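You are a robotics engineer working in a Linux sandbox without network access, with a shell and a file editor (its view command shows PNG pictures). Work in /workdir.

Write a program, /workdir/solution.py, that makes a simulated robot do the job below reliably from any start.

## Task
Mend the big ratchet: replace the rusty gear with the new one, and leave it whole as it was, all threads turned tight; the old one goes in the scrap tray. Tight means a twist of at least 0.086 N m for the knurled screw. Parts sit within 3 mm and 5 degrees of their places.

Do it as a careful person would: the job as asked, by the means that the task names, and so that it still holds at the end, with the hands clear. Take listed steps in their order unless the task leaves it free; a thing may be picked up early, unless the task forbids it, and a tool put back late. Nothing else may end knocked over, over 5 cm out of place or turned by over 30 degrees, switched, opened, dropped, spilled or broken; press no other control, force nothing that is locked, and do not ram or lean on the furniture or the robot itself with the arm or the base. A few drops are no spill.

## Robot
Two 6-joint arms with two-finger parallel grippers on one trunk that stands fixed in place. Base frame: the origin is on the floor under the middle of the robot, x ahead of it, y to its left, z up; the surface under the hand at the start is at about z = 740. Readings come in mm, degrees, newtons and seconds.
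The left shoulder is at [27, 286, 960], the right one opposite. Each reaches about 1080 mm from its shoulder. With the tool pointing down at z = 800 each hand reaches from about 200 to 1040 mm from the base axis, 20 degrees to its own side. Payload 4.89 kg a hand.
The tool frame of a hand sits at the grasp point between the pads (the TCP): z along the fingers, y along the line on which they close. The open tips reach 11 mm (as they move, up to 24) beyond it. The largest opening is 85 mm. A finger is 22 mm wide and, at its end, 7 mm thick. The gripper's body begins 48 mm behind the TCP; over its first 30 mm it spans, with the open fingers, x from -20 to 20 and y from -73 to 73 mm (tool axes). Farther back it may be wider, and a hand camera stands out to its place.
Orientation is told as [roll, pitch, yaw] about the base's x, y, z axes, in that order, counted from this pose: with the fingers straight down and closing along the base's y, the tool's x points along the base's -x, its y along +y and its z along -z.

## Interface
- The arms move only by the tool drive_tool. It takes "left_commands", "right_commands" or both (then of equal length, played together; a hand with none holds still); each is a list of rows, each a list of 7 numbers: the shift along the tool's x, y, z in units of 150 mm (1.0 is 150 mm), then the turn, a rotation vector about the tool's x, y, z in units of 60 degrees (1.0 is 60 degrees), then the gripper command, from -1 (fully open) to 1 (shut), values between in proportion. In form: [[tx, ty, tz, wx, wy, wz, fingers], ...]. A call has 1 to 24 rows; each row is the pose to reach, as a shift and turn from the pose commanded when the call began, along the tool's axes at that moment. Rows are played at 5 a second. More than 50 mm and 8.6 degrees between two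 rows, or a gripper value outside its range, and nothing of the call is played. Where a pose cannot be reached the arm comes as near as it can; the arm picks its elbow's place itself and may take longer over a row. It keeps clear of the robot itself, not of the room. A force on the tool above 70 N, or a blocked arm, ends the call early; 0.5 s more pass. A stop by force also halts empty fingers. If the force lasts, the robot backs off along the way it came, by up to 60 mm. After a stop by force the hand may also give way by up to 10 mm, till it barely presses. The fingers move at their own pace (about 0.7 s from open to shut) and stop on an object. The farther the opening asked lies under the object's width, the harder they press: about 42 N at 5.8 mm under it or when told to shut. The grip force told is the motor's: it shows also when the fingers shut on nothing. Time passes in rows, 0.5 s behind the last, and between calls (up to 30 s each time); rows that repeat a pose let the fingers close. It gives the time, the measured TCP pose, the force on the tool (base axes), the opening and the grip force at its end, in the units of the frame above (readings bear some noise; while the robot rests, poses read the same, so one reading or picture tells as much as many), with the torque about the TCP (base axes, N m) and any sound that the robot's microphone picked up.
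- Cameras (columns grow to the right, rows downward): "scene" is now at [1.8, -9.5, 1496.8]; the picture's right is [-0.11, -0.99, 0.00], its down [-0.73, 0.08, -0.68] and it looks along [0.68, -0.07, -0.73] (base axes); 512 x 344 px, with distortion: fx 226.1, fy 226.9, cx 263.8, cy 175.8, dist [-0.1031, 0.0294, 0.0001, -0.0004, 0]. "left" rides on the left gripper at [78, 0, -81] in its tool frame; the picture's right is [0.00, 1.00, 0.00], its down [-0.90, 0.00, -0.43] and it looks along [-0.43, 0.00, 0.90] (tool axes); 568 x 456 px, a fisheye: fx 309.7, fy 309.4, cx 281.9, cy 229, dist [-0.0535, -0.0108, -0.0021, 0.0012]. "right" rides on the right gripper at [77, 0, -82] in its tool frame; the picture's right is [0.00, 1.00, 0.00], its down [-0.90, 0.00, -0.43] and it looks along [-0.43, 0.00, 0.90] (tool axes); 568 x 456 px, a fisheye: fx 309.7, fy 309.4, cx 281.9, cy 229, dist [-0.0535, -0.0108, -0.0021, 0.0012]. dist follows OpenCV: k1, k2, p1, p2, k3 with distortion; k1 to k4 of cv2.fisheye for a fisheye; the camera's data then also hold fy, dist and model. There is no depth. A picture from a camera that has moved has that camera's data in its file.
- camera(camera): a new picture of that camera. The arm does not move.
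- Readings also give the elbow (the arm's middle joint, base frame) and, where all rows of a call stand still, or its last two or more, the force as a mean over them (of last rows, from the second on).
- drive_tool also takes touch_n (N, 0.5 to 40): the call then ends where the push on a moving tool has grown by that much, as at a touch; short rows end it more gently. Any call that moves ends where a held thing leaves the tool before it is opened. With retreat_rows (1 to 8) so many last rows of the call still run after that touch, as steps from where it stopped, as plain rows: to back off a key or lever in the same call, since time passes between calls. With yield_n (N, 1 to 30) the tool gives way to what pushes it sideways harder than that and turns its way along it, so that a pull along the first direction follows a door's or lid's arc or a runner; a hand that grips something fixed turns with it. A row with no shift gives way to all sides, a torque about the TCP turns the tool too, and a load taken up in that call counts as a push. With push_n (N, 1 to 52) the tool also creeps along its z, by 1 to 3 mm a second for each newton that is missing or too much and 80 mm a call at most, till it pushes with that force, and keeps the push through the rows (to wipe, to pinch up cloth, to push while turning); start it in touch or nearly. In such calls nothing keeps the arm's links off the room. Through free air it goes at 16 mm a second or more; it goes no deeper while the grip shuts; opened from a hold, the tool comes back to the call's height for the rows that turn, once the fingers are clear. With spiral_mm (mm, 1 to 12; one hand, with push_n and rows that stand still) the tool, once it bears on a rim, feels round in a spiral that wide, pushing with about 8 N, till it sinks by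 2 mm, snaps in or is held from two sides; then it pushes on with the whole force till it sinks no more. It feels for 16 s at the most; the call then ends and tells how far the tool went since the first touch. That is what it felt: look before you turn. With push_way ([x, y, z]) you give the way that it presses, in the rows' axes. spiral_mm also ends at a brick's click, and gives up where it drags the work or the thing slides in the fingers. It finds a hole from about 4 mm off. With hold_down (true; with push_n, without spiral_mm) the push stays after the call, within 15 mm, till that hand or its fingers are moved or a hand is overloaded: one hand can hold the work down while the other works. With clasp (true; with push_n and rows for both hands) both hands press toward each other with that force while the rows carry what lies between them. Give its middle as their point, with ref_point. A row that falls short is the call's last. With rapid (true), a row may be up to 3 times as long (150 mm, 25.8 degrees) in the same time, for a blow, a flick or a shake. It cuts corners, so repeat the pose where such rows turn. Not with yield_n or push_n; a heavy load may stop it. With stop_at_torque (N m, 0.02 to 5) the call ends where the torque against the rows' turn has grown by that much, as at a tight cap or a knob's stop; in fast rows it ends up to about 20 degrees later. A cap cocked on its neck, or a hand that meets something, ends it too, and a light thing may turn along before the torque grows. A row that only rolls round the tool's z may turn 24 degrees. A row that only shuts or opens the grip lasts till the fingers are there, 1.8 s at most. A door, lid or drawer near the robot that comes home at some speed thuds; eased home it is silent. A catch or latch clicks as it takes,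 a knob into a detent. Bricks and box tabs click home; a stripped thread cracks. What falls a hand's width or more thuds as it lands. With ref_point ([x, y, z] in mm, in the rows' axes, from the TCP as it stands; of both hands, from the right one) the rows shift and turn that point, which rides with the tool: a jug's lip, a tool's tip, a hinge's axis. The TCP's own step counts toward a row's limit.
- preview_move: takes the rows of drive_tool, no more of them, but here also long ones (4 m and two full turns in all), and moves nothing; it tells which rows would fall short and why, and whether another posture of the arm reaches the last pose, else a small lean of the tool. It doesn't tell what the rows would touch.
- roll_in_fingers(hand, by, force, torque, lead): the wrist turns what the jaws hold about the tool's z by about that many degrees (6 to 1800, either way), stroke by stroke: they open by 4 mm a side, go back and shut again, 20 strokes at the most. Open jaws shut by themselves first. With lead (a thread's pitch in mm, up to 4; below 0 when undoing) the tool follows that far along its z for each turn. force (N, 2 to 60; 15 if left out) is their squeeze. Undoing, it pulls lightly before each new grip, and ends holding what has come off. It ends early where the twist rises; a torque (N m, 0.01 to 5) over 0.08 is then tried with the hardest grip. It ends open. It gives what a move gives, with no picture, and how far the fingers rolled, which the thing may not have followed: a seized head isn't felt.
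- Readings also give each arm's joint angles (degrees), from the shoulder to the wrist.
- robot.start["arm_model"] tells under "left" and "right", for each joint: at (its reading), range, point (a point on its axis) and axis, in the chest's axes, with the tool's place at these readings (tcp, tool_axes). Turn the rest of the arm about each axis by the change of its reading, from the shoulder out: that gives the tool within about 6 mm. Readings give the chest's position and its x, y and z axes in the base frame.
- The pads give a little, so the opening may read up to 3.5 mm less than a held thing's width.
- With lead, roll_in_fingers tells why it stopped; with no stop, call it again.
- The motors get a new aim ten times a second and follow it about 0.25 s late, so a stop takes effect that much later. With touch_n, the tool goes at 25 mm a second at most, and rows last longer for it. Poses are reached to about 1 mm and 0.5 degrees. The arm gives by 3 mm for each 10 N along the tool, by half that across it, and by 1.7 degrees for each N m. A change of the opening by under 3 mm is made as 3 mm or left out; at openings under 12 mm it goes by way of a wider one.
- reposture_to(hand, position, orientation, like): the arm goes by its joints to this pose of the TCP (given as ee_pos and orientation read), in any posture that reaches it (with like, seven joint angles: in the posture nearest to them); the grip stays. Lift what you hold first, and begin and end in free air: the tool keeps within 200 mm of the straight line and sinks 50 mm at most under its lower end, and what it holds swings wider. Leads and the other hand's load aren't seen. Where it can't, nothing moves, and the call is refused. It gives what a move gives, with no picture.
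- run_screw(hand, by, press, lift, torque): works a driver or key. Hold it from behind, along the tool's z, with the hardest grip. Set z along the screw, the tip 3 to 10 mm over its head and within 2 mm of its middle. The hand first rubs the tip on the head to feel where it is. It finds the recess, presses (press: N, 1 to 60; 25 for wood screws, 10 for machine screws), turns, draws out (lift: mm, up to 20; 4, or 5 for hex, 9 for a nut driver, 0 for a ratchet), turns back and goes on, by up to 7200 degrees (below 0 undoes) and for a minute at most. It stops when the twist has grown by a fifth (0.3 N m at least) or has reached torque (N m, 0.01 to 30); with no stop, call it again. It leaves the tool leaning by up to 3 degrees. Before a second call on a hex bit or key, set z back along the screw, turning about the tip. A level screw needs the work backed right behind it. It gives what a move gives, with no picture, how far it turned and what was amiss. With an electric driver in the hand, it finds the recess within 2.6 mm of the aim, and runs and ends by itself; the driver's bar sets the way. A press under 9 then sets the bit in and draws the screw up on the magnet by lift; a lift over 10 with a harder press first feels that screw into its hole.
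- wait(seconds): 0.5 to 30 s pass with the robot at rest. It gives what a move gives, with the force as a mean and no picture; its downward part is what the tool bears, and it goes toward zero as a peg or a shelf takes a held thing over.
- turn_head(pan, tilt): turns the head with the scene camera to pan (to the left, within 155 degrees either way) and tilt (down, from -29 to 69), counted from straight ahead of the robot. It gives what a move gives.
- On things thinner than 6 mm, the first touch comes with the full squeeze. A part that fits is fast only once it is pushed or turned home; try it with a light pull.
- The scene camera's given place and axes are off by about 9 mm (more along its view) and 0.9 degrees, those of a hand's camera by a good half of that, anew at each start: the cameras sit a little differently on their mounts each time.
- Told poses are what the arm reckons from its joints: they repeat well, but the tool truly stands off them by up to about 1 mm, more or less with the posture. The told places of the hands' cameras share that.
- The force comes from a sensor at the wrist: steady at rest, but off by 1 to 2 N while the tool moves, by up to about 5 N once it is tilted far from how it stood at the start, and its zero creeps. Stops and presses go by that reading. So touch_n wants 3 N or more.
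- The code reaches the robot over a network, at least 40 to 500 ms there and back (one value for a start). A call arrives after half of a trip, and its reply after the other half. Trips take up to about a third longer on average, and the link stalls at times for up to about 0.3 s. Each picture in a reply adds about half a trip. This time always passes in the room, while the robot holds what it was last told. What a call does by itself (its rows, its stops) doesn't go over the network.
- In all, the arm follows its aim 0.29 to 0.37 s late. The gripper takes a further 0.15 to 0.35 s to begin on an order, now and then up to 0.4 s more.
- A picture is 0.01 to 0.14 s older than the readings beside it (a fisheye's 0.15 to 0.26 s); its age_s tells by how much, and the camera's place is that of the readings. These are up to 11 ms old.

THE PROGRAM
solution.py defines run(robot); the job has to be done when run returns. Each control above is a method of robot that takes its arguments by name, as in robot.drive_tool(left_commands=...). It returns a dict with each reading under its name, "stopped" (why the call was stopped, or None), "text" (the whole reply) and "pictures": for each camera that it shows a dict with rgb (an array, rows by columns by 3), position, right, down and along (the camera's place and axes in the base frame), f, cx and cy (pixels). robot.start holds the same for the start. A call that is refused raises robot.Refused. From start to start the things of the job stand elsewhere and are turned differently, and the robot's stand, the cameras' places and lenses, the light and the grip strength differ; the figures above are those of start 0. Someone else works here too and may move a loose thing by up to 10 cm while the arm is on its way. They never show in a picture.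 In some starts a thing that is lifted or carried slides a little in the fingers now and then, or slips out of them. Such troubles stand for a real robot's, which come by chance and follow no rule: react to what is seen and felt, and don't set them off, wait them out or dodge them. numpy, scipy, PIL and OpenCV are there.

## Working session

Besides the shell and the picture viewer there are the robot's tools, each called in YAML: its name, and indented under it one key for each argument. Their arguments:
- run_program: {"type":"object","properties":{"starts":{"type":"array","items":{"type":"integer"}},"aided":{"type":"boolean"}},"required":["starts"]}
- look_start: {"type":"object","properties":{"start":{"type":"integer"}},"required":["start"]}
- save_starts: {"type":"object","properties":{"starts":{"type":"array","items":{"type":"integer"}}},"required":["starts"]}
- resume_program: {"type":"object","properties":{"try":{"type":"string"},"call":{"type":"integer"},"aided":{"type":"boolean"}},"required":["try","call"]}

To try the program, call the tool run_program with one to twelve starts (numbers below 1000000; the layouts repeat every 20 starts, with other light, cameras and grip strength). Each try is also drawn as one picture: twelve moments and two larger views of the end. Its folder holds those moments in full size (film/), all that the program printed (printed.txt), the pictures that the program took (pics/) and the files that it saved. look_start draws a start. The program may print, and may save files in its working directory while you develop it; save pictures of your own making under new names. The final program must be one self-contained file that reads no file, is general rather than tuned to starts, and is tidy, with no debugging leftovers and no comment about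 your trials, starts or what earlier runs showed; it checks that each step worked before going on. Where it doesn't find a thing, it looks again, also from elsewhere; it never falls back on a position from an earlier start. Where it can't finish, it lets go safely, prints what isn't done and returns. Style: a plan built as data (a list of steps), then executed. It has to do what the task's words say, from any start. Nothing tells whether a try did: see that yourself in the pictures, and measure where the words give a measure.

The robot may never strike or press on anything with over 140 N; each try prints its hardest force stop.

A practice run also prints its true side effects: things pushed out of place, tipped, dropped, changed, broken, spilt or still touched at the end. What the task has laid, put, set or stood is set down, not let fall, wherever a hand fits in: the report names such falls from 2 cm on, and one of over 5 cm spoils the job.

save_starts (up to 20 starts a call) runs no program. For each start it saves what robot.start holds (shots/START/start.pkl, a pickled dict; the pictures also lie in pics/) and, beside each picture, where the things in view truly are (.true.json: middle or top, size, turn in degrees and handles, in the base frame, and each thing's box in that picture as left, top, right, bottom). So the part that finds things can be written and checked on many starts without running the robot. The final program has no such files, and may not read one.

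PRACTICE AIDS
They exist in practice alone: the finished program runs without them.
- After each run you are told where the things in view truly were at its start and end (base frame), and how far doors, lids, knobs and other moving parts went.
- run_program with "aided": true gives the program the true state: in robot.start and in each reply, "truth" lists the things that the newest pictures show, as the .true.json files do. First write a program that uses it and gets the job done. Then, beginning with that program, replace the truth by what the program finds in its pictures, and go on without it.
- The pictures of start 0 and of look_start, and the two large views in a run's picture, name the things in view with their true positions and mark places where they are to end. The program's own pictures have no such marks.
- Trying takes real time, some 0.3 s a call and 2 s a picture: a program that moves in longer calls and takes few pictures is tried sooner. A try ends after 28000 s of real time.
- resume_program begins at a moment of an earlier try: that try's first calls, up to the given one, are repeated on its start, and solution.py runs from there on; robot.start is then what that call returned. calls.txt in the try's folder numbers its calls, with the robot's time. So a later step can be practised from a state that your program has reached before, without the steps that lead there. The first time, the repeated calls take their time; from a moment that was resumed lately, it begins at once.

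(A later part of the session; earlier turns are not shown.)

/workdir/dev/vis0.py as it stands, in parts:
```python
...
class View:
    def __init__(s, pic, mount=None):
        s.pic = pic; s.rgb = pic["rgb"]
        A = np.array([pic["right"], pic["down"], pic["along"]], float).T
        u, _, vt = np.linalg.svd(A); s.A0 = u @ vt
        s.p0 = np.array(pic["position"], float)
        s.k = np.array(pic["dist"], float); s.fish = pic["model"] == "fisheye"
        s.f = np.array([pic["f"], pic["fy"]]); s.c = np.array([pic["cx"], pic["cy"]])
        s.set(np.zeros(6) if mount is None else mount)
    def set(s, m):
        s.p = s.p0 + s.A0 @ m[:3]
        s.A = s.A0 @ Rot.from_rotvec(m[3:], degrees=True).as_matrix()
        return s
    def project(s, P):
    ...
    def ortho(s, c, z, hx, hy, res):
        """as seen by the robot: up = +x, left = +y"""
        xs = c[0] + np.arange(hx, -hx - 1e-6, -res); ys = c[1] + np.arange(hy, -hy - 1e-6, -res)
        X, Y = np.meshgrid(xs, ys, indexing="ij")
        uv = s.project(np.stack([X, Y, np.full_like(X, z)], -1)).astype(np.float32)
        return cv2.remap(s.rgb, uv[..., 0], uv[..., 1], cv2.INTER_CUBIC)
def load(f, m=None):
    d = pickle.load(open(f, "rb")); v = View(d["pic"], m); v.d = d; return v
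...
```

View /workdir/pics/m.png

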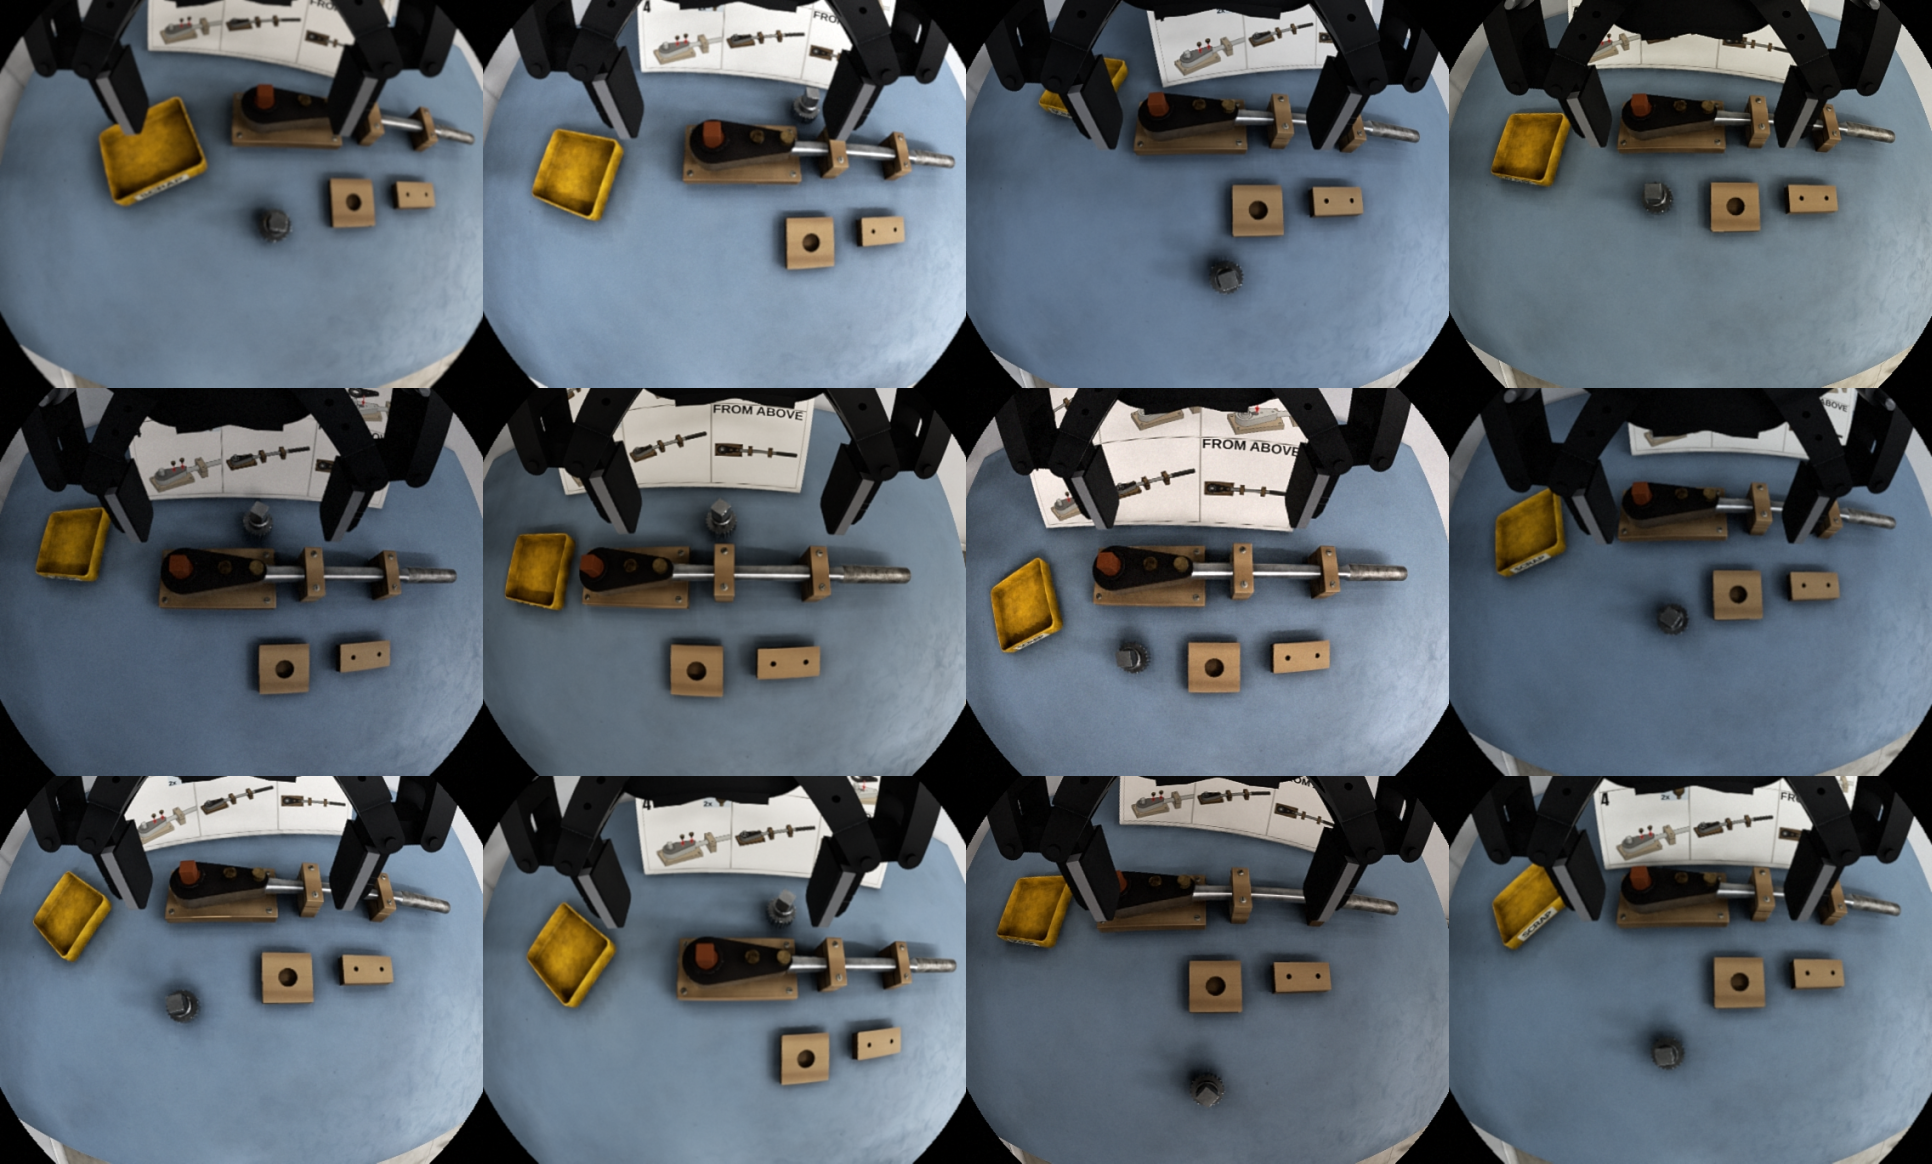

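View /workdir/pics/m2.png

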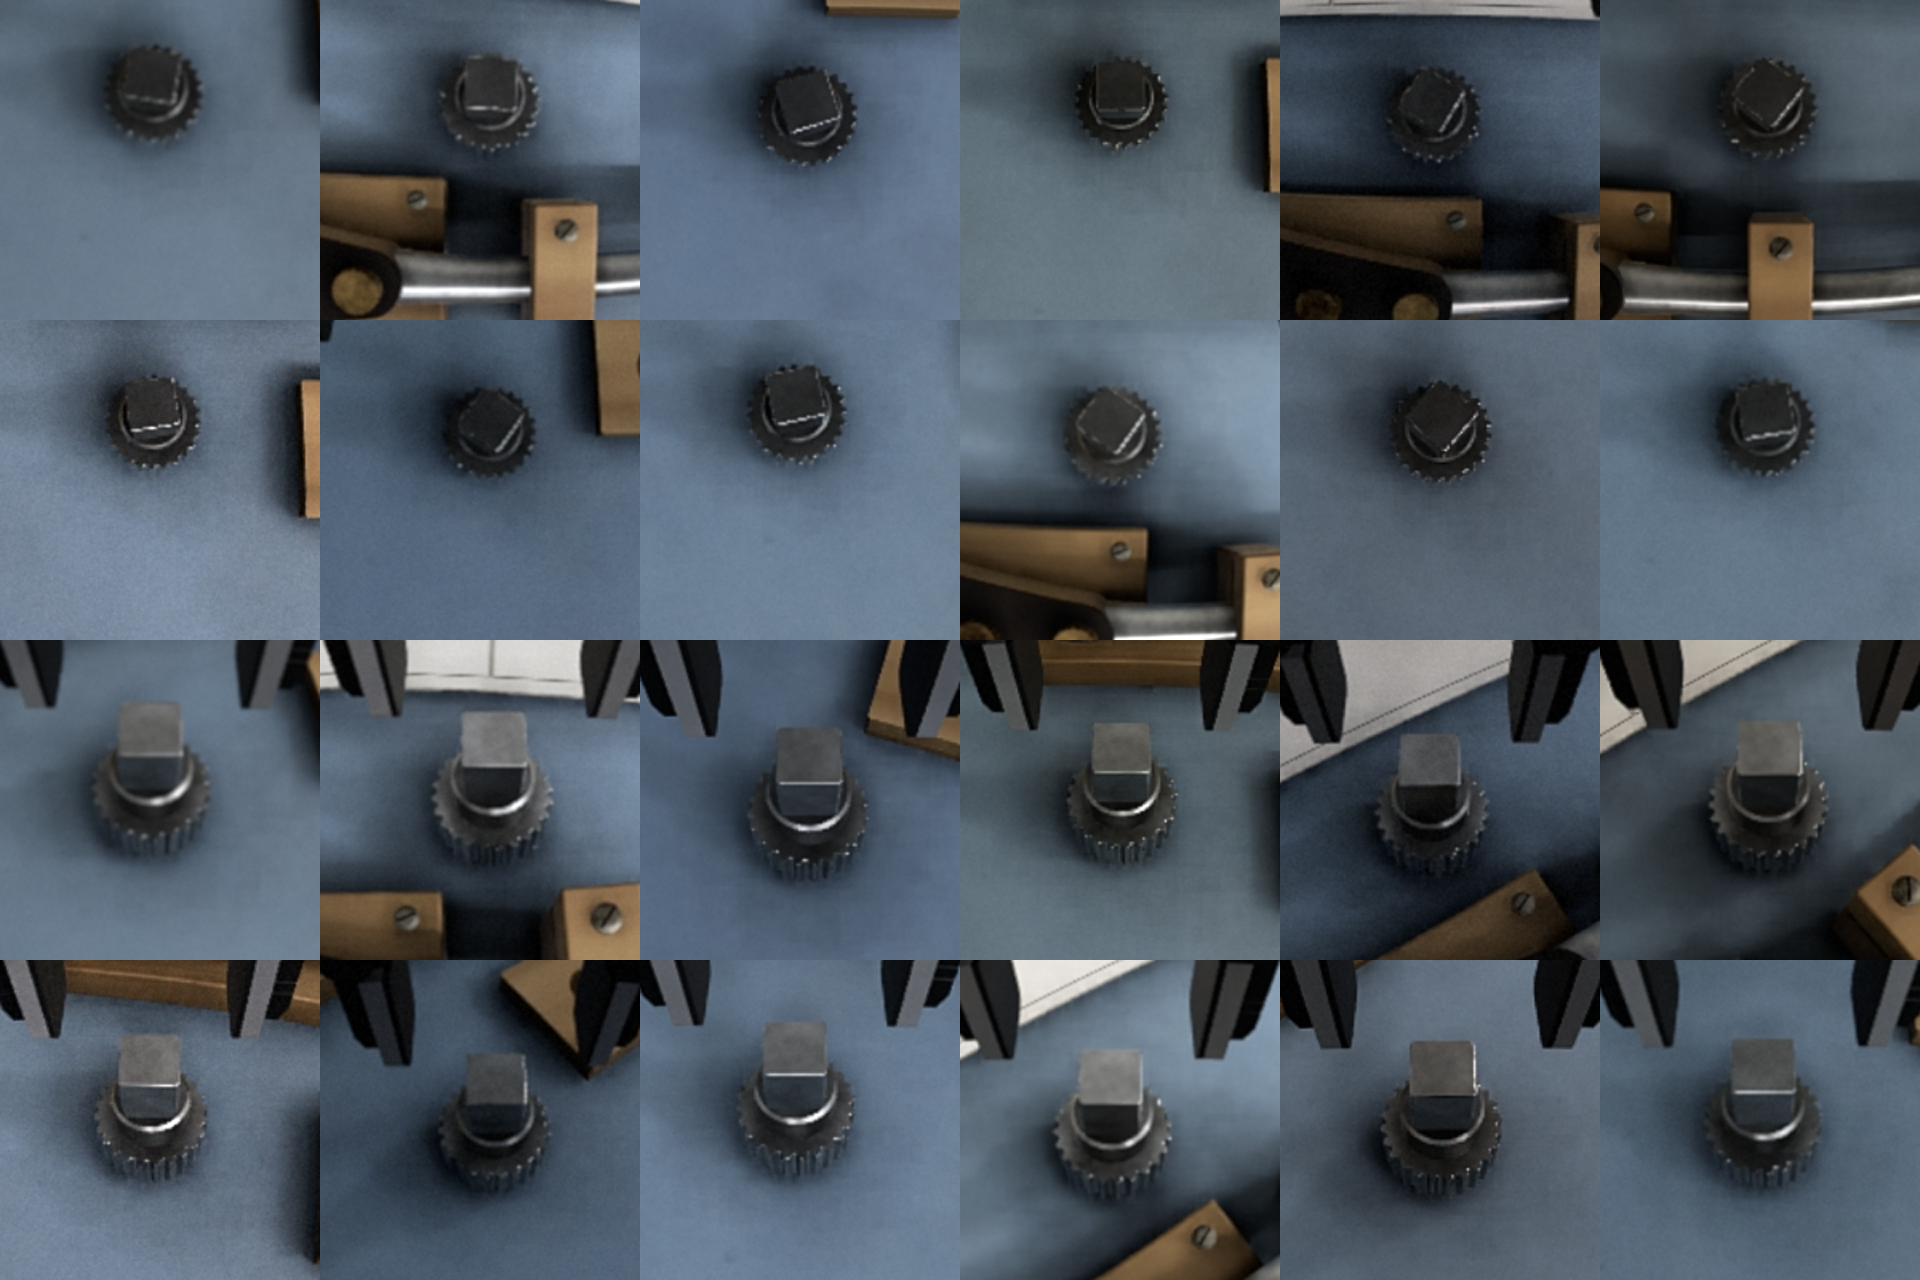

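```bash
cd /workdir/dev; cat > t4.py <<'EOF'
from vis0 import *
from scipy.optimize import least_squares
import glob
np.set_printoptions(precision=2,suppress=True,linewidth=200)
def holes(v,c,z):
    res=0.25
    im=v.ortho(c,z,25,50,res).astype(np.float32)[...,0]
    g=cv2.GaussianBlur(im,(0,0),2.0/res)/cv2.GaussianBlur(im,(0,0),5/res)
    d=int(44/res); s=np.maximum(g[:,:-d],g[:,d:]); w=cv2.GaussianBlur(im,(0,0),5/res); s=s+(np.minimum(w[:,:-d],w[:,d:])<0.6*w.max())
    i,j=np.unravel_index(s.argmin(),s.shape); out=[]
    for jj in (j,j+d):
        p=np.array([c[0]+25-i*res,c[1]+50-jj*res])
        for _ in range(3):
            o=v.ortho(p,z,7,7,0.125).astype(np.float32)[...,0]
            ax=np.linspace(7,-7,113); X,Y=np.meshgrid(ax,ax,indexing='ij'); r=np.hypot(X,Y)
            ring=np.median(o[(r>5)&(r<7)])
            wgt=np.clip((0.85-o/ring)/0.3,0,1)*(r<5)
            p=p+[(wgt*X).sum()/wgt.sum(),(wgt*Y).sum()/wgt.sum()]
        out.append(v.project([*p,z]))
    return out, np.sqrt(wgt.sum()/64/np.pi)
M={}
for d in sorted(glob.glob('../runs/012_start*')):
    vs=[load(f'{d}/cal{k}.pkl') for k in range(5)]
    B=np.array(vs[0].d['known']['screw block']['centre'][:2])
    obs=[holes(v,B,760) for v in vs]
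    def res(x,idx,sz):
        u=np.array([np.cos(x[9]),np.sin(x[9]),0])*22
        return np.concatenate([(vs[k].set(x[:6]).project([x[6:9]+u,x[6:9]-u])-obs[k][0]).ravel()/0.3 for k in idx]+[x[:3]/5,x[3:6]/0.5,[(x[8]-760)/sz]])
    x0=[0,0,0,0,0,0,*B,760,np.pi/2]
    r=least_squares(res,x0,args=(range(5),30.)); r2=least_squares(res,x0,args=(range(5),.1)); r3=least_squares(res,x0,args=(range(4),.1))
    print(d[-2:],r.x[:6],r.x[6:9]-[*B,760],'rms',np.sqrt((r.fun[:20]**2).mean()).round(2)*.3,'|',r2.x[:6],r2.x[6:8]-B,'|',r3.x[:6]-r2.x[:6],round(obs[3][1],2))
    M[d[-2:]]=r2.x[:6]
pickle.dump(M,open('mounts.pkl','wb'))
def col(v,P):
    uv=v.project(P).round().astype(int); return np.median(v.rgb[uv[1]-2:uv[1]+3,uv[0]-2:uv[0]+3].reshape(-1,3),0)+4
for d in sorted(glob.glob('../runs/012_start*')):
    v=load(d+'/rat1.pkl',M[d[-2:]]); w=load(d+'/survey.pkl',M[d[-2:]]); k=v.d['known']
    G=np.array(k['rusty gear']['centre']); G[2]=0
    t=np.median(v.rgb[40:280,100:470].reshape(-1,3),0)+4
    t2=np.median(w.rgb[40:280,100:470].reshape(-1,3),0)+4
    def f(c,t): q=np.log(c/t); return '%5.2f %5.2f %5.2f'%(q.mean(),q[0]-q[1],q[1]-q[2])
    print(d[-2:],t2,'rust',f(col(v,G+[0,0,826]),t2),'wood',f(col(w,np.array(k['gear block']['centre'])+[22,22,7]),t2),'brass',f(col(v,G+[0,-53,809]),t2),f(col(v,G+[0,-90,809]),t2),'cov',f(col(v,G+[-12,-35,795]),t2),'tray',f(col(w,np.array(k['scrap tray']['centre'])),t2),'gear',f(col(w,np.array(k['new gear']['centre'])+[0,0,31]),t2))
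EOF
python3 t4.py
```

```text
20 [-2.27 -3.62  4.62  0.35 -0.24 -0.23] [-0.01 -0.36 -1.78] rms 0.056999999999999995 | [-2.4  -3.    2.65  0.35 -0.2  -0.32] [ 0.09 -0.36] | [ 0.3   0.13  0.33  0.   -0.09  0.21] 3.87
21 [ 3.02 -2.14  4.48 -0.13  0.35 -0.09] [-0.21 -0.04 -0.64] rms 0.147 | [ 3.02 -1.92  3.78 -0.13  0.36 -0.09] [-0.17 -0.04] | [ 0.23  0.07  0.17  0.   -0.07  0.18] 3.9
22 [ 1.85  2.64  7.33 -0.1   0.59 -0.31] [-0.38  0.23 -1.57] rms 0.156 | [ 1.85  3.22  5.61 -0.09  0.59 -0.31] [-0.3   0.23] | [ 0.58  0.1   0.29 -0.01 -0.2   0.49] 3.92
23 [ -0.01  -0.48 -10.03  -0.14   0.28  -0.01] [ 0.5  -0.5  -0.74] rms 0.096 | [  0.01  -0.23 -10.87  -0.14   0.28  -0.  ] [ 0.54 -0.5 ] | [ 0.14  0.08  0.25  0.01 -0.04  0.1 ] 3.56
25 [-4.25  2.   -6.23 -0.3   0.36 -0.27] [ 0.26 -0.18 -1.29] rms 0.177 | [-4.29  2.48 -7.65 -0.3   0.37 -0.3 ] [ 0.33 -0.18] | [ 0.58  0.06  0.34  0.   -0.18  0.45] 3.59
26 [2.66 1.55 4.07 0.14 0.12 0.17] [-0.3   0.01 -1.1 ] rms 0.129 | [2.69 1.97 2.87 0.14 0.11 0.18] [-0.23  0.01] | [-0.13  0.06  0.2  -0.01  0.04 -0.11] 3.86
27 [-3.53 -4.8  -4.2  -0.68 -0.06  0.28] [-0.25 -0.67 -2.07] rms 0.11699999999999999 | [-3.55 -4.09 -6.52 -0.68 -0.06  0.27] [-0.13 -0.68] | [-0.25  0.2   0.55  0.01  0.08 -0.21] 3.68
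28 [ 3.66  4.15 -7.87  0.25  0.28  0.12] [-0.   -0.42 -1.11] rms 0.22499999999999998 | [ 3.72  4.57 -9.12  0.25  0.26  0.15] [ 0.06 -0.42] | [-0.15  0.07  0.34  0.    0.05 -0.1 ] 3.57
29 [-0.4  -3.59  3.17  0.46 -0.14  0.03] [ 0.36 -0.2  -0.56] rms 0.12 | [-0.4  -3.39  2.55  0.46 -0.14  0.03] [ 0.39 -0.2 ] | [-0.08  0.05  0.12  0.    0.02 -0.07] 3.95
30 [-4.26  1.03  1.49 -0.84  0.14  0.07] [-0.56 -0.1  -1.39] rms 0.056999999999999995 | [-4.3   1.54 -0.05 -0.83  0.15  0.05] [-0.48 -0.1 ] | [ 0.1   0.1   0.35  0.   -0.03  0.07] 3.73
31 [ 2.7  -0.41  8.14 -0.78 -0.41 -0.22] [-0.14  0.41 -0.92] rms 0.126 | [ 2.71 -0.08  7.14 -0.78 -0.41 -0.23] [-0.09  0.41] | [-0.02  0.08  0.24  0.    0.   -0.01] 4.0
32 [ 0.69  0.42  3.46  0.02  0.42 -0.12] [ 0.67 -0.27 -0.86] rms 0.078 | [ 0.7   0.74  2.51  0.03  0.42 -0.12] [ 0.72 -0.27] | [ 0.3   0.06  0.18 -0.   -0.1   0.25] 3.87
20 [108. 125. 142.] rust -1.23  0.92  0.97 wood  0.00  0.36  0.47 brass -1.88  0.49  0.92 -0.82  0.39  0.71 cov -2.21  0.22  0.28 tray -0.59  0.47  2.15 gear -0.72  0.15  0.16
21 [136. 157. 179.] rust -1.10  0.88  0.80 wood  0.02  0.31  0.45 brass -1.71  0.47  0.73 -0.70  0.35  0.67 cov -1.97  0.32  0.18 tray -0.50  0.43  1.93 gear -0.13  0.14  0.14
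22 [100. 119. 141.] rust -1.17  0.93  0.95 wood -0.03  0.38  0.49 brass -2.14  0.60  0.80 -0.81  0.40  0.72 cov -2.27  0.25  0.17 tray -2.27  0.09  0.02 gear -0.46  0.15  0.14
23 [107. 123. 132.] rust -1.32  0.94  1.03 wood -0.03  0.37  0.49 brass -2.02  0.58  0.88 -0.87  0.38  0.73 cov -2.40  0.31  0.27 tray -0.56  0.47  2.09 gear -0.60  0.14  0.15
25 [ 79.  93. 107.] rust -1.19  0.95  1.02 wood  0.10  0.37  0.45 brass -1.63  0.55  0.69 -0.54  0.37  0.68 cov -2.04  0.33  0.05 tray -0.55  0.48  2.21 gear -0.18  0.15  0.13
26 [ 97. 107. 111.] rust -1.19  0.93  0.97 wood  0.07  0.34  0.43 brass -1.74  0.45  0.78 -0.66  0.37  0.65 cov -2.15  0.25  0.12 tray -0.46  0.44  2.09 gear -0.14  0.12  0.08
27 [113. 123. 130.] rust -1.00  0.86  0.80 wood  0.13  0.33  0.40 brass -1.63  0.52  0.75 -0.52  0.36  0.60 cov -1.88  0.24  0.11 tray -0.29  0.41  1.90 gear -0.47  0.11  0.08
28 [ 86. 104. 123.] rust -1.19  0.96  0.99 wood  0.02  0.38  0.50 brass -1.77  0.49  0.86 -0.68  0.41  0.70 cov -2.27  0.37  0.17 tray -0.61  0.51  2.20 gear -0.84  0.17  0.17
29 [117. 137. 158.] rust -1.01  0.88  0.82 wood -0.01  0.34  0.47 brass -1.60  0.46  0.80 -0.67  0.39  0.66 cov -1.97  0.21  0.20 tray -0.50  0.45  1.92 gear -0.62  0.14  0.14
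30 [117. 134. 146.] rust -1.05  0.87  0.82 wood  0.10  0.31  0.42 brass -1.76  0.50  0.74 -0.59  0.37  0.63 cov -1.87  0.28  0.19 tray -0.41  0.41  1.95 gear -0.09  0.14  0.11
31 [ 89. 100. 112.] rust -1.03  0.95  0.99 wood -0.03  0.38  0.51 brass -1.87  0.56  0.69 -0.68  0.39  0.76 cov -2.02  0.26  0.19 tray -0.53  0.48  2.19 gear -0.30  0.14  0.15
32 [ 96. 114. 130.] rust -1.05  0.91  0.93 wood  0.01  0.38  0.48 brass -1.70  0.49  0.91 -0.75  0.41  0.73 cov -2.09  0.24  0.21 tray -0.59  0.48  2.22 gear -0.56  0.16  0.16
```

```bash
mkdir -p /workdir/src; cd /workdir/src; cat > p1_head.py <<'EOF'
"""Mend the big ratchet: exchange its rusty gear for the new one and close it again.

Lengths are in mm and angles in degrees, in the robot's base frame. The job is the
list PLAN at the end of this file; every step looks, acts and checks its own result.
"""
from collections import namedtuple

import cv2
import numpy as np
from scipy import ndimage, optimize
from scipy.spatial.transform import Rotation

# The parts' dimensions. Heights of fixed things count from the table.
TABLE = 740.0
BODY_TOP = TABLE + 50.0
GEAR_SEAT = TABLE + 23.0
THREADS = {"inner": 53.0, "outer": 90.0}     # from the gear's axis toward the handle
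PLATE, BOSS, BOSS_WIDTH = 5.0, 14.0, 38.6    # the cover: plate's top, collar's top and width
HEAD, SHANK, HEAD_WIDTH = 14.0, 11.0, 16.7   # a knurled screw
PITCH, THREAD_DEPTH = 1.0, 5.5
GEAR_HEIGHT, GEAR_RIM, SQUARE = 63.0, 26.5, 19.0
BLOCK_TOP, BLOCK_HOLE = TABLE + 20.0, 22.0   # the screw block; its holes lie this far from its middle
GEAR_BLOCK_LIFT = 8.0                        # a gear in the gear block stands this much higher
TRAY_FLOOR, TRAY_RIM = TABLE + 4.0, TABLE + 32.0

UP = np.array([0.0, 0.0, 1.0])
FINGERS_DOWN = np.diag([-1.0, 1.0, -1.0])
CAMERA_IN_TOOL = np.array([77.5, 0.0, -81.5])

Pose = namedtuple("Pose", "xy yaw z score", defaults=(0.0, 1.0))


class Trouble(Exception):
    """A step could not be done."""


def heading(yaw):
    return np.array([np.cos(np.radians(yaw)), np.sin(np.radians(yaw))])


def bearing(vector):
    return float(np.degrees(np.arctan2(vector[1], vector[0])))


def wrap(angle, period=360.0):
    return (angle + period / 2) % period - period / 2


def point(xy, z):
    return np.array([xy[0], xy[1], z], float)


def distance(a, b):
    return float(np.linalg.norm(np.subtract(a[:2], b[:2])))


def attitude(yaw=0.0, pitch=0.0, roll=0.0):
    return Rotation.from_euler("xyz", [roll, pitch, yaw], degrees=True).as_matrix() @ FINGERS_DOWN


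def tip_reach(opening):
    """How far the finger tips stand beyond the TCP at this opening."""
    return float(np.interp(opening, [0, 17, 30, 45, 60, 85], [23.4, 23.6, 23.0, 21.1, 18.3, 10.4]))
EOF
cat > p2_view.py <<'EOF'


# ---------------------------------------------------------------------------- pictures

class View:
    """A hand camera's picture, with the geometry to relate its pixels to the room."""

    def __init__(self, picture, mount, tcp, axes, opening):
        self.rgb = picture["rgb"]
        left, _, right = np.linalg.svd(np.array([picture[k] for k in ("right", "down", "along")], float).T)
        self.told_axes, self.told_place = left @ right, np.array(picture["position"], float)
        self.focal = np.array([picture["f"], picture["fy"]], float)
        self.centre = np.array([picture["cx"], picture["cy"]], float)
        self.lens = np.array(picture["dist"], float)
        self.tcp, self.tool_axes, self.opening = tcp, axes, opening
        self.set_mount(mount)
        self.smooth = cv2.GaussianBlur(self.rgb.astype(np.float32), (0, 0), 0.7)
        self.clear = self._clear_of_hand()
        blueness = self.smooth[..., 2] - self.smooth[..., 0]
        self.table_colour = np.median(self.smooth[blueness >= np.percentile(blueness[self.clear], 65)], axis=0)

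    def set_mount(self, mount):
        """Correct the told camera pose by a shift and a turn along the camera's own axes."""
        self.place = self.told_place + self.told_axes @ mount[:3]
        self.axes = self.told_axes @ Rotation.from_rotvec(mount[3:], degrees=True).as_matrix()
        return self

    def project(self, points):
        q = (np.asarray(points, float) - self.place) @ self.axes
        radius = np.maximum(np.hypot(q[..., 0], q[..., 1]), 1e-9)
        angle = np.minimum(np.arctan2(radius, q[..., 2]), 1.45)
        bent = angle * np.polyval([*self.lens[::-1], 1.0], angle ** 2)
        return q[..., :2] * (bent / radius)[..., None] * self.focal + self.centre

    def on_level(self, pixel, z):
        """The point at height z that shows at this pixel."""
        m = (np.asarray(pixel, float) - self.centre) / self.focal
        angle = bent = max(np.linalg.norm(m), 1e-9)
        for _ in range(15):
            angle = bent / np.polyval([*self.lens[::-1], 1.0], angle ** 2)
        ray = self.axes @ np.append(m * np.sin(angle) / bent, np.cos(angle))
        return (self.place + ray * (z - self.place[2]) / ray[2])[:2]

    def _clear_of_hand(self):
        rows, cols = np.indices(self.rgb.shape[:2])
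        off_axis = np.hypot((cols - self.centre[0]) / self.focal[0], (rows - self.centre[1]) / self.focal[1])
        clear = (off_axis < 0.86).astype(np.uint8)
        half, tip = self.opening / 2, tip_reach(self.opening)
        boxes = [(13, half - 1.5, half + 15, -20, tip + 2), (21, half - 1.5, half + 32, -45, tip - 36),
                 (21, half + 10, 75, -70, tip - 45), (38, 0, 45, -110, -52)]
        for wide, y0, y1, z0, z1 in boxes:
            for side in (-1, 1):
                corners = np.array([(x, side * y, z) for x in (-wide, wide)
                                    for y in np.linspace(y0, y1, 3) for z in np.linspace(z0, z1, 3)])
                pixels = self.project(self.tcp + corners @ self.tool_axes.T)
                cv2.fillConvexPoly(clear, cv2.convexHull(pixels.round().astype(np.int32)), 0)
        return clear.astype(bool)

    def sample(self, points):
        """The colours at these points of the room, and whether each point is in clear view."""
        pixels = self.project(points).astype(np.float32)
        shape = pixels.shape[:-1]
        at = pixels.reshape(-1, 2).T[::-1]
        colours = [ndimage.map_coordinates(self.smooth[..., c], at, order=1, mode="nearest") for c in range(3)]
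        seen = ndimage.map_coordinates(self.clear, at, order=0, mode="constant")
        return np.stack(colours, -1).reshape(*shape, 3), seen.reshape(shape)

    def tones(self, points):
        """Lightness, redness and yellowness (log ratios to the table's colour) at these points."""
        colours, seen = self.sample(points)
        q = np.log((colours + 4) / (self.table_colour + 4))
        return q.mean(-1), q[..., 0] - q[..., 1], q[..., 1] - q[..., 2], seen


class Map:
    """A square piece of a picture, redrawn as a plan at one height and sorted by material."""

    def __init__(self, view, centre, z, half, step):
        line = np.arange(-half, half + step / 2, step)
        self.xy = np.stack(np.meshgrid(centre[0] + line, centre[1] + line, indexing="ij"), -1)
        self.step = step
        light, red, yellow, self.seen = view.tones(np.dstack([self.xy, np.full(self.xy.shape[:2], z)]))
        self.light, self.red, self.yellow = light, red, yellow
        self.rust = self.seen & (red > 0.7) & (yellow < 1.4 * red) & (light > -1.75)
        self.tray = self.seen & (yellow > 1.35) & (red < 0.75)
        self.wood = self.seen & (red > 0.24) & (red < 0.55) & (yellow > 0.3) & (yellow < 0.62) & (light > -0.55)
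        self.black = self.seen & (light < -1.45) & (yellow < 0.5)
        self.table = self.seen & (red + yellow < 0.14) & (light > -1.3) & (light < 0.38)

    def blobs(self, mask, least, most, clean=3.0):
        """The mask's patches with an area within bounds, largest first, each as its points."""
        kernel = cv2.getStructuringElement(cv2.MORPH_ELLIPSE, (int(clean / self.step) | 1,) * 2)
        labels, count = ndimage.label(cv2.morphologyEx(mask.astype(np.uint8), cv2.MORPH_OPEN, kernel))
        areas = np.bincount(labels.ravel()) * self.step ** 2
        return [self.xy[labels == k] for k in np.argsort(-areas) if k and least <= areas[k] <= most]


# An outline is an array of edge points in a thing's own frame: x, y, the edge's normal,
# its height, and its height where the camera sees the wall below it instead.

def circle(x, radius, z, foot=None, start=0.0, end=360.0):
    count = max(int(np.radians(end - start) * radius / 2.0), 12)
    angles = np.radians(start + (np.arange(count) + 0.5) * (end - start) / count)
    return np.array([(x + radius * np.cos(a), radius * np.sin(a), np.cos(a), np.sin(a), z,
                      z if foot is None else foot) for a in angles])


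def rectangle(length, width, z, spacing=2.0):
    rows = []
    for side in (-1, 1):
        rows += [(x, side * width / 2, 0, side, z, z) for x in np.linspace(-1, 1, int(length / spacing)) * (length / 2 - 2)]
        rows += [(side * length / 2, y, side, 0, z, z) for y in np.linspace(-1, 1, int(width / spacing)) * (width / 2 - 2)]
    return np.array(rows)


def teardrop(z, foot):
    big, small, span = 30.0, 14.0, THREADS["outer"]
    angle = np.degrees(np.arccos((big - small) / span))
    parts = [circle(0, big, z, foot, angle, 360 - angle), circle(span, small, z, foot, -angle, angle)]
    for normal in (heading(angle), heading(-angle)):
        ends = big * normal, np.array([span, 0]) + small * normal
        parts.append([(*xy, *normal, z, foot) for xy in np.linspace(*ends, 40)])
    return np.vstack(parts)


def edge_scores(view, outline, poses, width, dark):
    """How well the outline lies on edges of the picture for each pose (x, y, yaw, z), from 0 to 1."""
    turn = np.exp(1j * np.radians(poses[:, 2:3]))
    places = (outline[:, 0] + 1j * outline[:, 1]) * turn + poses[:, :1] + 1j * poses[:, 1:2]
    normals = (outline[:, 2] + 1j * outline[:, 3]) * turn
    facing = ((complex(*view.place[:2]) - places) * normals.conj()).real > 0
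    heights = np.where(facing, outline[:, 5], outline[:, 4]) + poses[:, 3:]
    (outer, seen), (inner, also) = (view.sample(np.stack([p.real, p.imag, heights], -1))
                                    for p in (places + width * normals, places - width * normals))
    step = (outer - inner) / view.table_colour
    if dark:
        strength = np.maximum(step.mean(-1), 0) * (inner.mean(-1) < 0.45 * view.table_colour.mean())
    else:
        strength = np.sqrt((step ** 2).mean(-1) + 4 * step.var(-1))
    return (strength / (strength + 0.2) * seen * also).mean(-1)


def fit_outline(view, outline, guess, reach, turn, dark=False):
    """The pose near the guess at which the outline fits the picture best."""
    best = np.array([*guess.xy, guess.yaw, guess.z], float)
    arm = np.hypot(outline[:, 0], outline[:, 1]).max()
    step = float(np.clip(reach / 5, 0.6, 2.0))
    thinned = outline[::max(len(outline) // 70, 1)]
    while step > 0.05:
        shifts = np.arange(-round(reach / step), round(reach / step) + 1) * step
        turn_step = np.degrees(step / arm)
        turns = np.arange(-round(turn / turn_step), round(turn / turn_step) + 1) * turn_step
        poses = best + np.stack(np.meshgrid(shifts, shifts, turns, [0.0]), -1).reshape(-1, 4)
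        scores = np.concatenate([edge_scores(view, thinned if step > 1 else outline, poses[k:k + 2000],
                                             max(step, 0.7), dark) for k in range(0, len(poses), 2000)])
        best = poses[scores.argmax()]
        reach, turn, step = step, turn_step * (turn > 0), step / 2
    return Pose(best[:2], float(best[2]), float(best[3]), float(scores.max()))


def hole_centre(view, xy, z, radius):
    """The middle of the dark hole near xy, or None if there is no hole of about this radius."""
    for _ in range(4):
        plan = Map(view, xy, z, radius + 3.5, 0.2)
        apart = np.linalg.norm(plan.xy - xy, axis=-1)
        shade = np.exp(plan.light)
        around = np.median(shade[(apart > radius + 1.5) & (apart < radius + 3.5)])
        weight = np.clip((0.85 - shade / around) / 0.3, 0, 1) * (apart < radius + 1.5)
        size = np.sqrt(weight.sum() / np.pi) * plan.step
        if size < 0.4 * radius:
            return None
        xy = np.tensordot(weight, plan.xy, 2) / weight.sum()
    return xy if 0.7 * radius < size < 1.3 * radius and plan.seen[apart < radius].all() else None
EOF
cd ../dev; cat > ev.py <<'EOF'
import pickle,glob,sys,time
import numpy as np
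np.set_printoptions(precision=2,suppress=True,linewidth=220)
import os
for f in sorted(glob.glob('/workdir/src/p[123]_*.py')): exec(open(f).read())
def L(f,m=None):
    d=pickle.load(open(f,'rb')); o=d['ori']
    v=View(d['pic'],np.zeros(6) if m is None else m,np.array(d['pos']),attitude(o[2],o[1],o[0]),d['opening']); v.d=d; return v
def save(name, im, gamma=0.7):
    cv2.imwrite("/workdir/pics/" + name, (255 * (np.clip(im,0,255)[:, :, ::-1] / 255.) ** gamma).astype(np.uint8))
def tile(ims,cols):
    ims=list(ims)
    while len(ims)%cols: ims.append(np.zeros_like(ims[0]))
    return np.vstack([np.hstack(ims[i:i+cols]) for i in range(0,len(ims),cols)])
M=pickle.load(open('/workdir/dev/mounts.pkl','rb'))
EOF
cat > t5.py <<'EOF'
from ev import *
rows=[]
for d in sorted(glob.glob('../runs/012_start*')):
    m=M[d[-2:]]; out=[]
    t=time.time()
    for n in ('rat0','rat1'):
        v=L(f'{d}/{n}.pkl',m); G=np.array(v.d['known']['rusty gear']['centre'][:2])
        p=fit_outline(v,teardrop(PLATE,0),Pose(G+[2,-3],-88,BODY_TOP),8,6,dark=True); out+=[*(p.xy-G),p.yaw+90,p.score]
        p=fit_outline(v,rectangle(SQUARE,SQUARE,0,1),Pose(G+[1,-1],-88,826),3,6); out+=[*(p.xy-G),p.score]
        for k in (53,90):
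            S=G+[0,-k]
            p=fit_outline(v,circle(0,8.3,0),Pose(S+[1,1],0,809),2,0); out+=[*(p.xy-S),p.score]
    v=L(f'{d}/newnear.pkl',m); g=v.d['known']['new gear']; N=np.array(g['centre'][:2])
    p=fit_outline(v,rectangle(SQUARE,SQUARE,0,1),Pose(N+[1,-1],g['yaw']+3,803),4,8); out+=[*(p.xy-N),wrap(p.yaw-g['yaw'],90),p.score]
    rows.append(out); print(d[-2:],np.array(out),round(time.time()-t,1))
rows=np.array(rows); print('mn',rows.mean(0)); print('sd',rows.std(0))
ims=[]
for f in ['../runs/012_start20/survey.pkl','../runs/012_start23/newnear.pkl','../runs/012_start28/held.pkl']:
    v=L(f,M[f.split('/')[2][-2:]]); im=v.rgb.copy(); im[~v.clear,0]=np.maximum(im[~v.clear,0],80); ims.append(im[::-1,::-1])
save('m.png',tile(ims,3))
EOF
python3 t5.py
```

```text
20 [ 0.3  -0.3  -0.09  0.53 -0.05  0.35  0.53 -0.13 -0.65  0.45 -0.12 -0.42  0.58  0.2  -0.1  -0.42  0.49 -0.5  -1.15  0.39 -0.58 -0.58  0.49 -0.95 -0.42  0.52  0.   -0.9   0.63  0.49] 0.3
21 [-0.2   0.6  -0.04  0.54 -0.88  0.65  0.54 -0.65  0.02  0.5  -0.58  0.47  0.61 -0.1   0.3  -0.31  0.5  -0.65 -0.77  0.37 -0.65 -0.12  0.52 -0.95 -0.05  0.55 -0.8  -0.2   1.58  0.61] 0.3
22 [-0.5   0.2   0.24  0.59 -0.95 -0.32  0.6  -0.35 -0.05  0.53 -0.2   0.25  0.65 -1.1   0.4   0.18  0.54 -1.62 -0.18  0.43 -1.25  0.02  0.54 -1.17  0.02  0.58 -1.    0.1   0.16  0.55] 0.3
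23 [ 1.1  -0.6  -0.26  0.59  0.85 -1.22  0.6   0.47 -1.1   0.51  0.25 -0.58  0.64  0.9  -0.4  -0.53  0.54  0.1  -1.08  0.4  -0.05 -0.65  0.55 -0.43 -0.12  0.52  0.   -0.1  -0.79  0.56] 0.3
25 [ 0.3  -0.6   0.35  0.57 -0.5  -1.75  0.57 -0.05 -1.25  0.48  0.48 -0.72  0.65  0.   -0.3   0.24  0.53 -0.87 -1.52  0.38 -0.35 -0.8   0.52 -0.13 -0.42  0.53 -0.5   0.1   0.63  0.64] 0.3
26 [ 0.3   0.   -0.42  0.59 -0.05 -0.4   0.59 -0.5  -0.35  0.49 -0.65 -0.05  0.63  0.3   0.4  -0.53  0.54 -0.13 -0.18  0.36 -0.43  0.02  0.51 -1.02  0.1   0.54 -0.6   0.1   0.16  0.59] 0.2
27 [ 0.7  -0.7  -0.2   0.63  0.25 -1.45  0.55  0.1  -1.17  0.5  -0.05 -0.88  0.65  0.4  -0.9  -0.53  0.54  0.32 -1.75  0.37 -0.57 -1.47  0.56 -1.1  -1.1   0.56 -0.9  -1.4  -1.73  0.56] 0.3
28 [ 0.2  -0.3   0.35  0.56 -0.35 -1.38  0.57  0.02 -0.8   0.48  0.32 -0.42  0.63  0.   -0.6   0.13  0.52 -1.1  -1.75  0.35 -0.27 -0.87  0.51 -0.2  -0.58  0.55 -0.3  -0.6   0.63  0.55] 0.3
29 [ 1.3  -0.2  -0.31  0.6   0.78  0.35  0.56  0.55 -0.35  0.51  0.17 -0.2   0.64  0.9  -0.2  -0.37  0.54  0.55 -1.    0.39  0.18 -0.58  0.56 -0.28 -0.28  0.58 -0.4   0.2  -0.31  0.53] 0.3
30 [-0.1   0.    0.13  0.55 -0.8  -0.7   0.55 -0.42 -0.35  0.5  -0.35  0.03  0.64 -0.4   0.1  -0.04  0.52 -1.17 -0.55  0.38 -1.02 -0.5   0.53 -1.25 -0.05  0.49 -1.5  -0.5  -2.21  0.57] 0.3
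31 [-0.8   0.5   0.62  0.61 -1.32 -0.18  0.63 -0.57 -0.05  0.52 -0.13  0.47  0.65 -0.8   0.6   0.46  0.57 -1.33  0.28  0.47 -0.8   0.33  0.57 -0.5   0.4   0.58  0.3   0.5  -0.31  0.61] 0.3
32 [ 0.   -0.1   0.35  0.56 -0.27 -0.85  0.57 -0.05 -0.57  0.51  0.33 -0.2   0.63  0.6   0.1   0.13  0.48 -0.27 -0.62  0.38  0.25 -0.28  0.53  0.17 -0.2   0.57  0.   -0.4   1.11  0.56] 0.3
mn [ 0.22 -0.13  0.06  0.58 -0.27 -0.58  0.57 -0.13 -0.56  0.5  -0.04 -0.19  0.63  0.07 -0.05 -0.13  0.53 -0.56 -0.86  0.39 -0.46 -0.46  0.53 -0.65 -0.22  0.55 -0.47 -0.26 -0.04  0.57]
sd [0.58 0.4  0.31 0.03 0.65 0.75 0.03 0.37 0.43 0.02 0.35 0.42 0.02 0.59 0.43 0.34 0.03 0.66 0.62 0.03 0.43 0.47 0.02 0.46 0.37 0.03 0.5  0.51 1.07 0.04]
```

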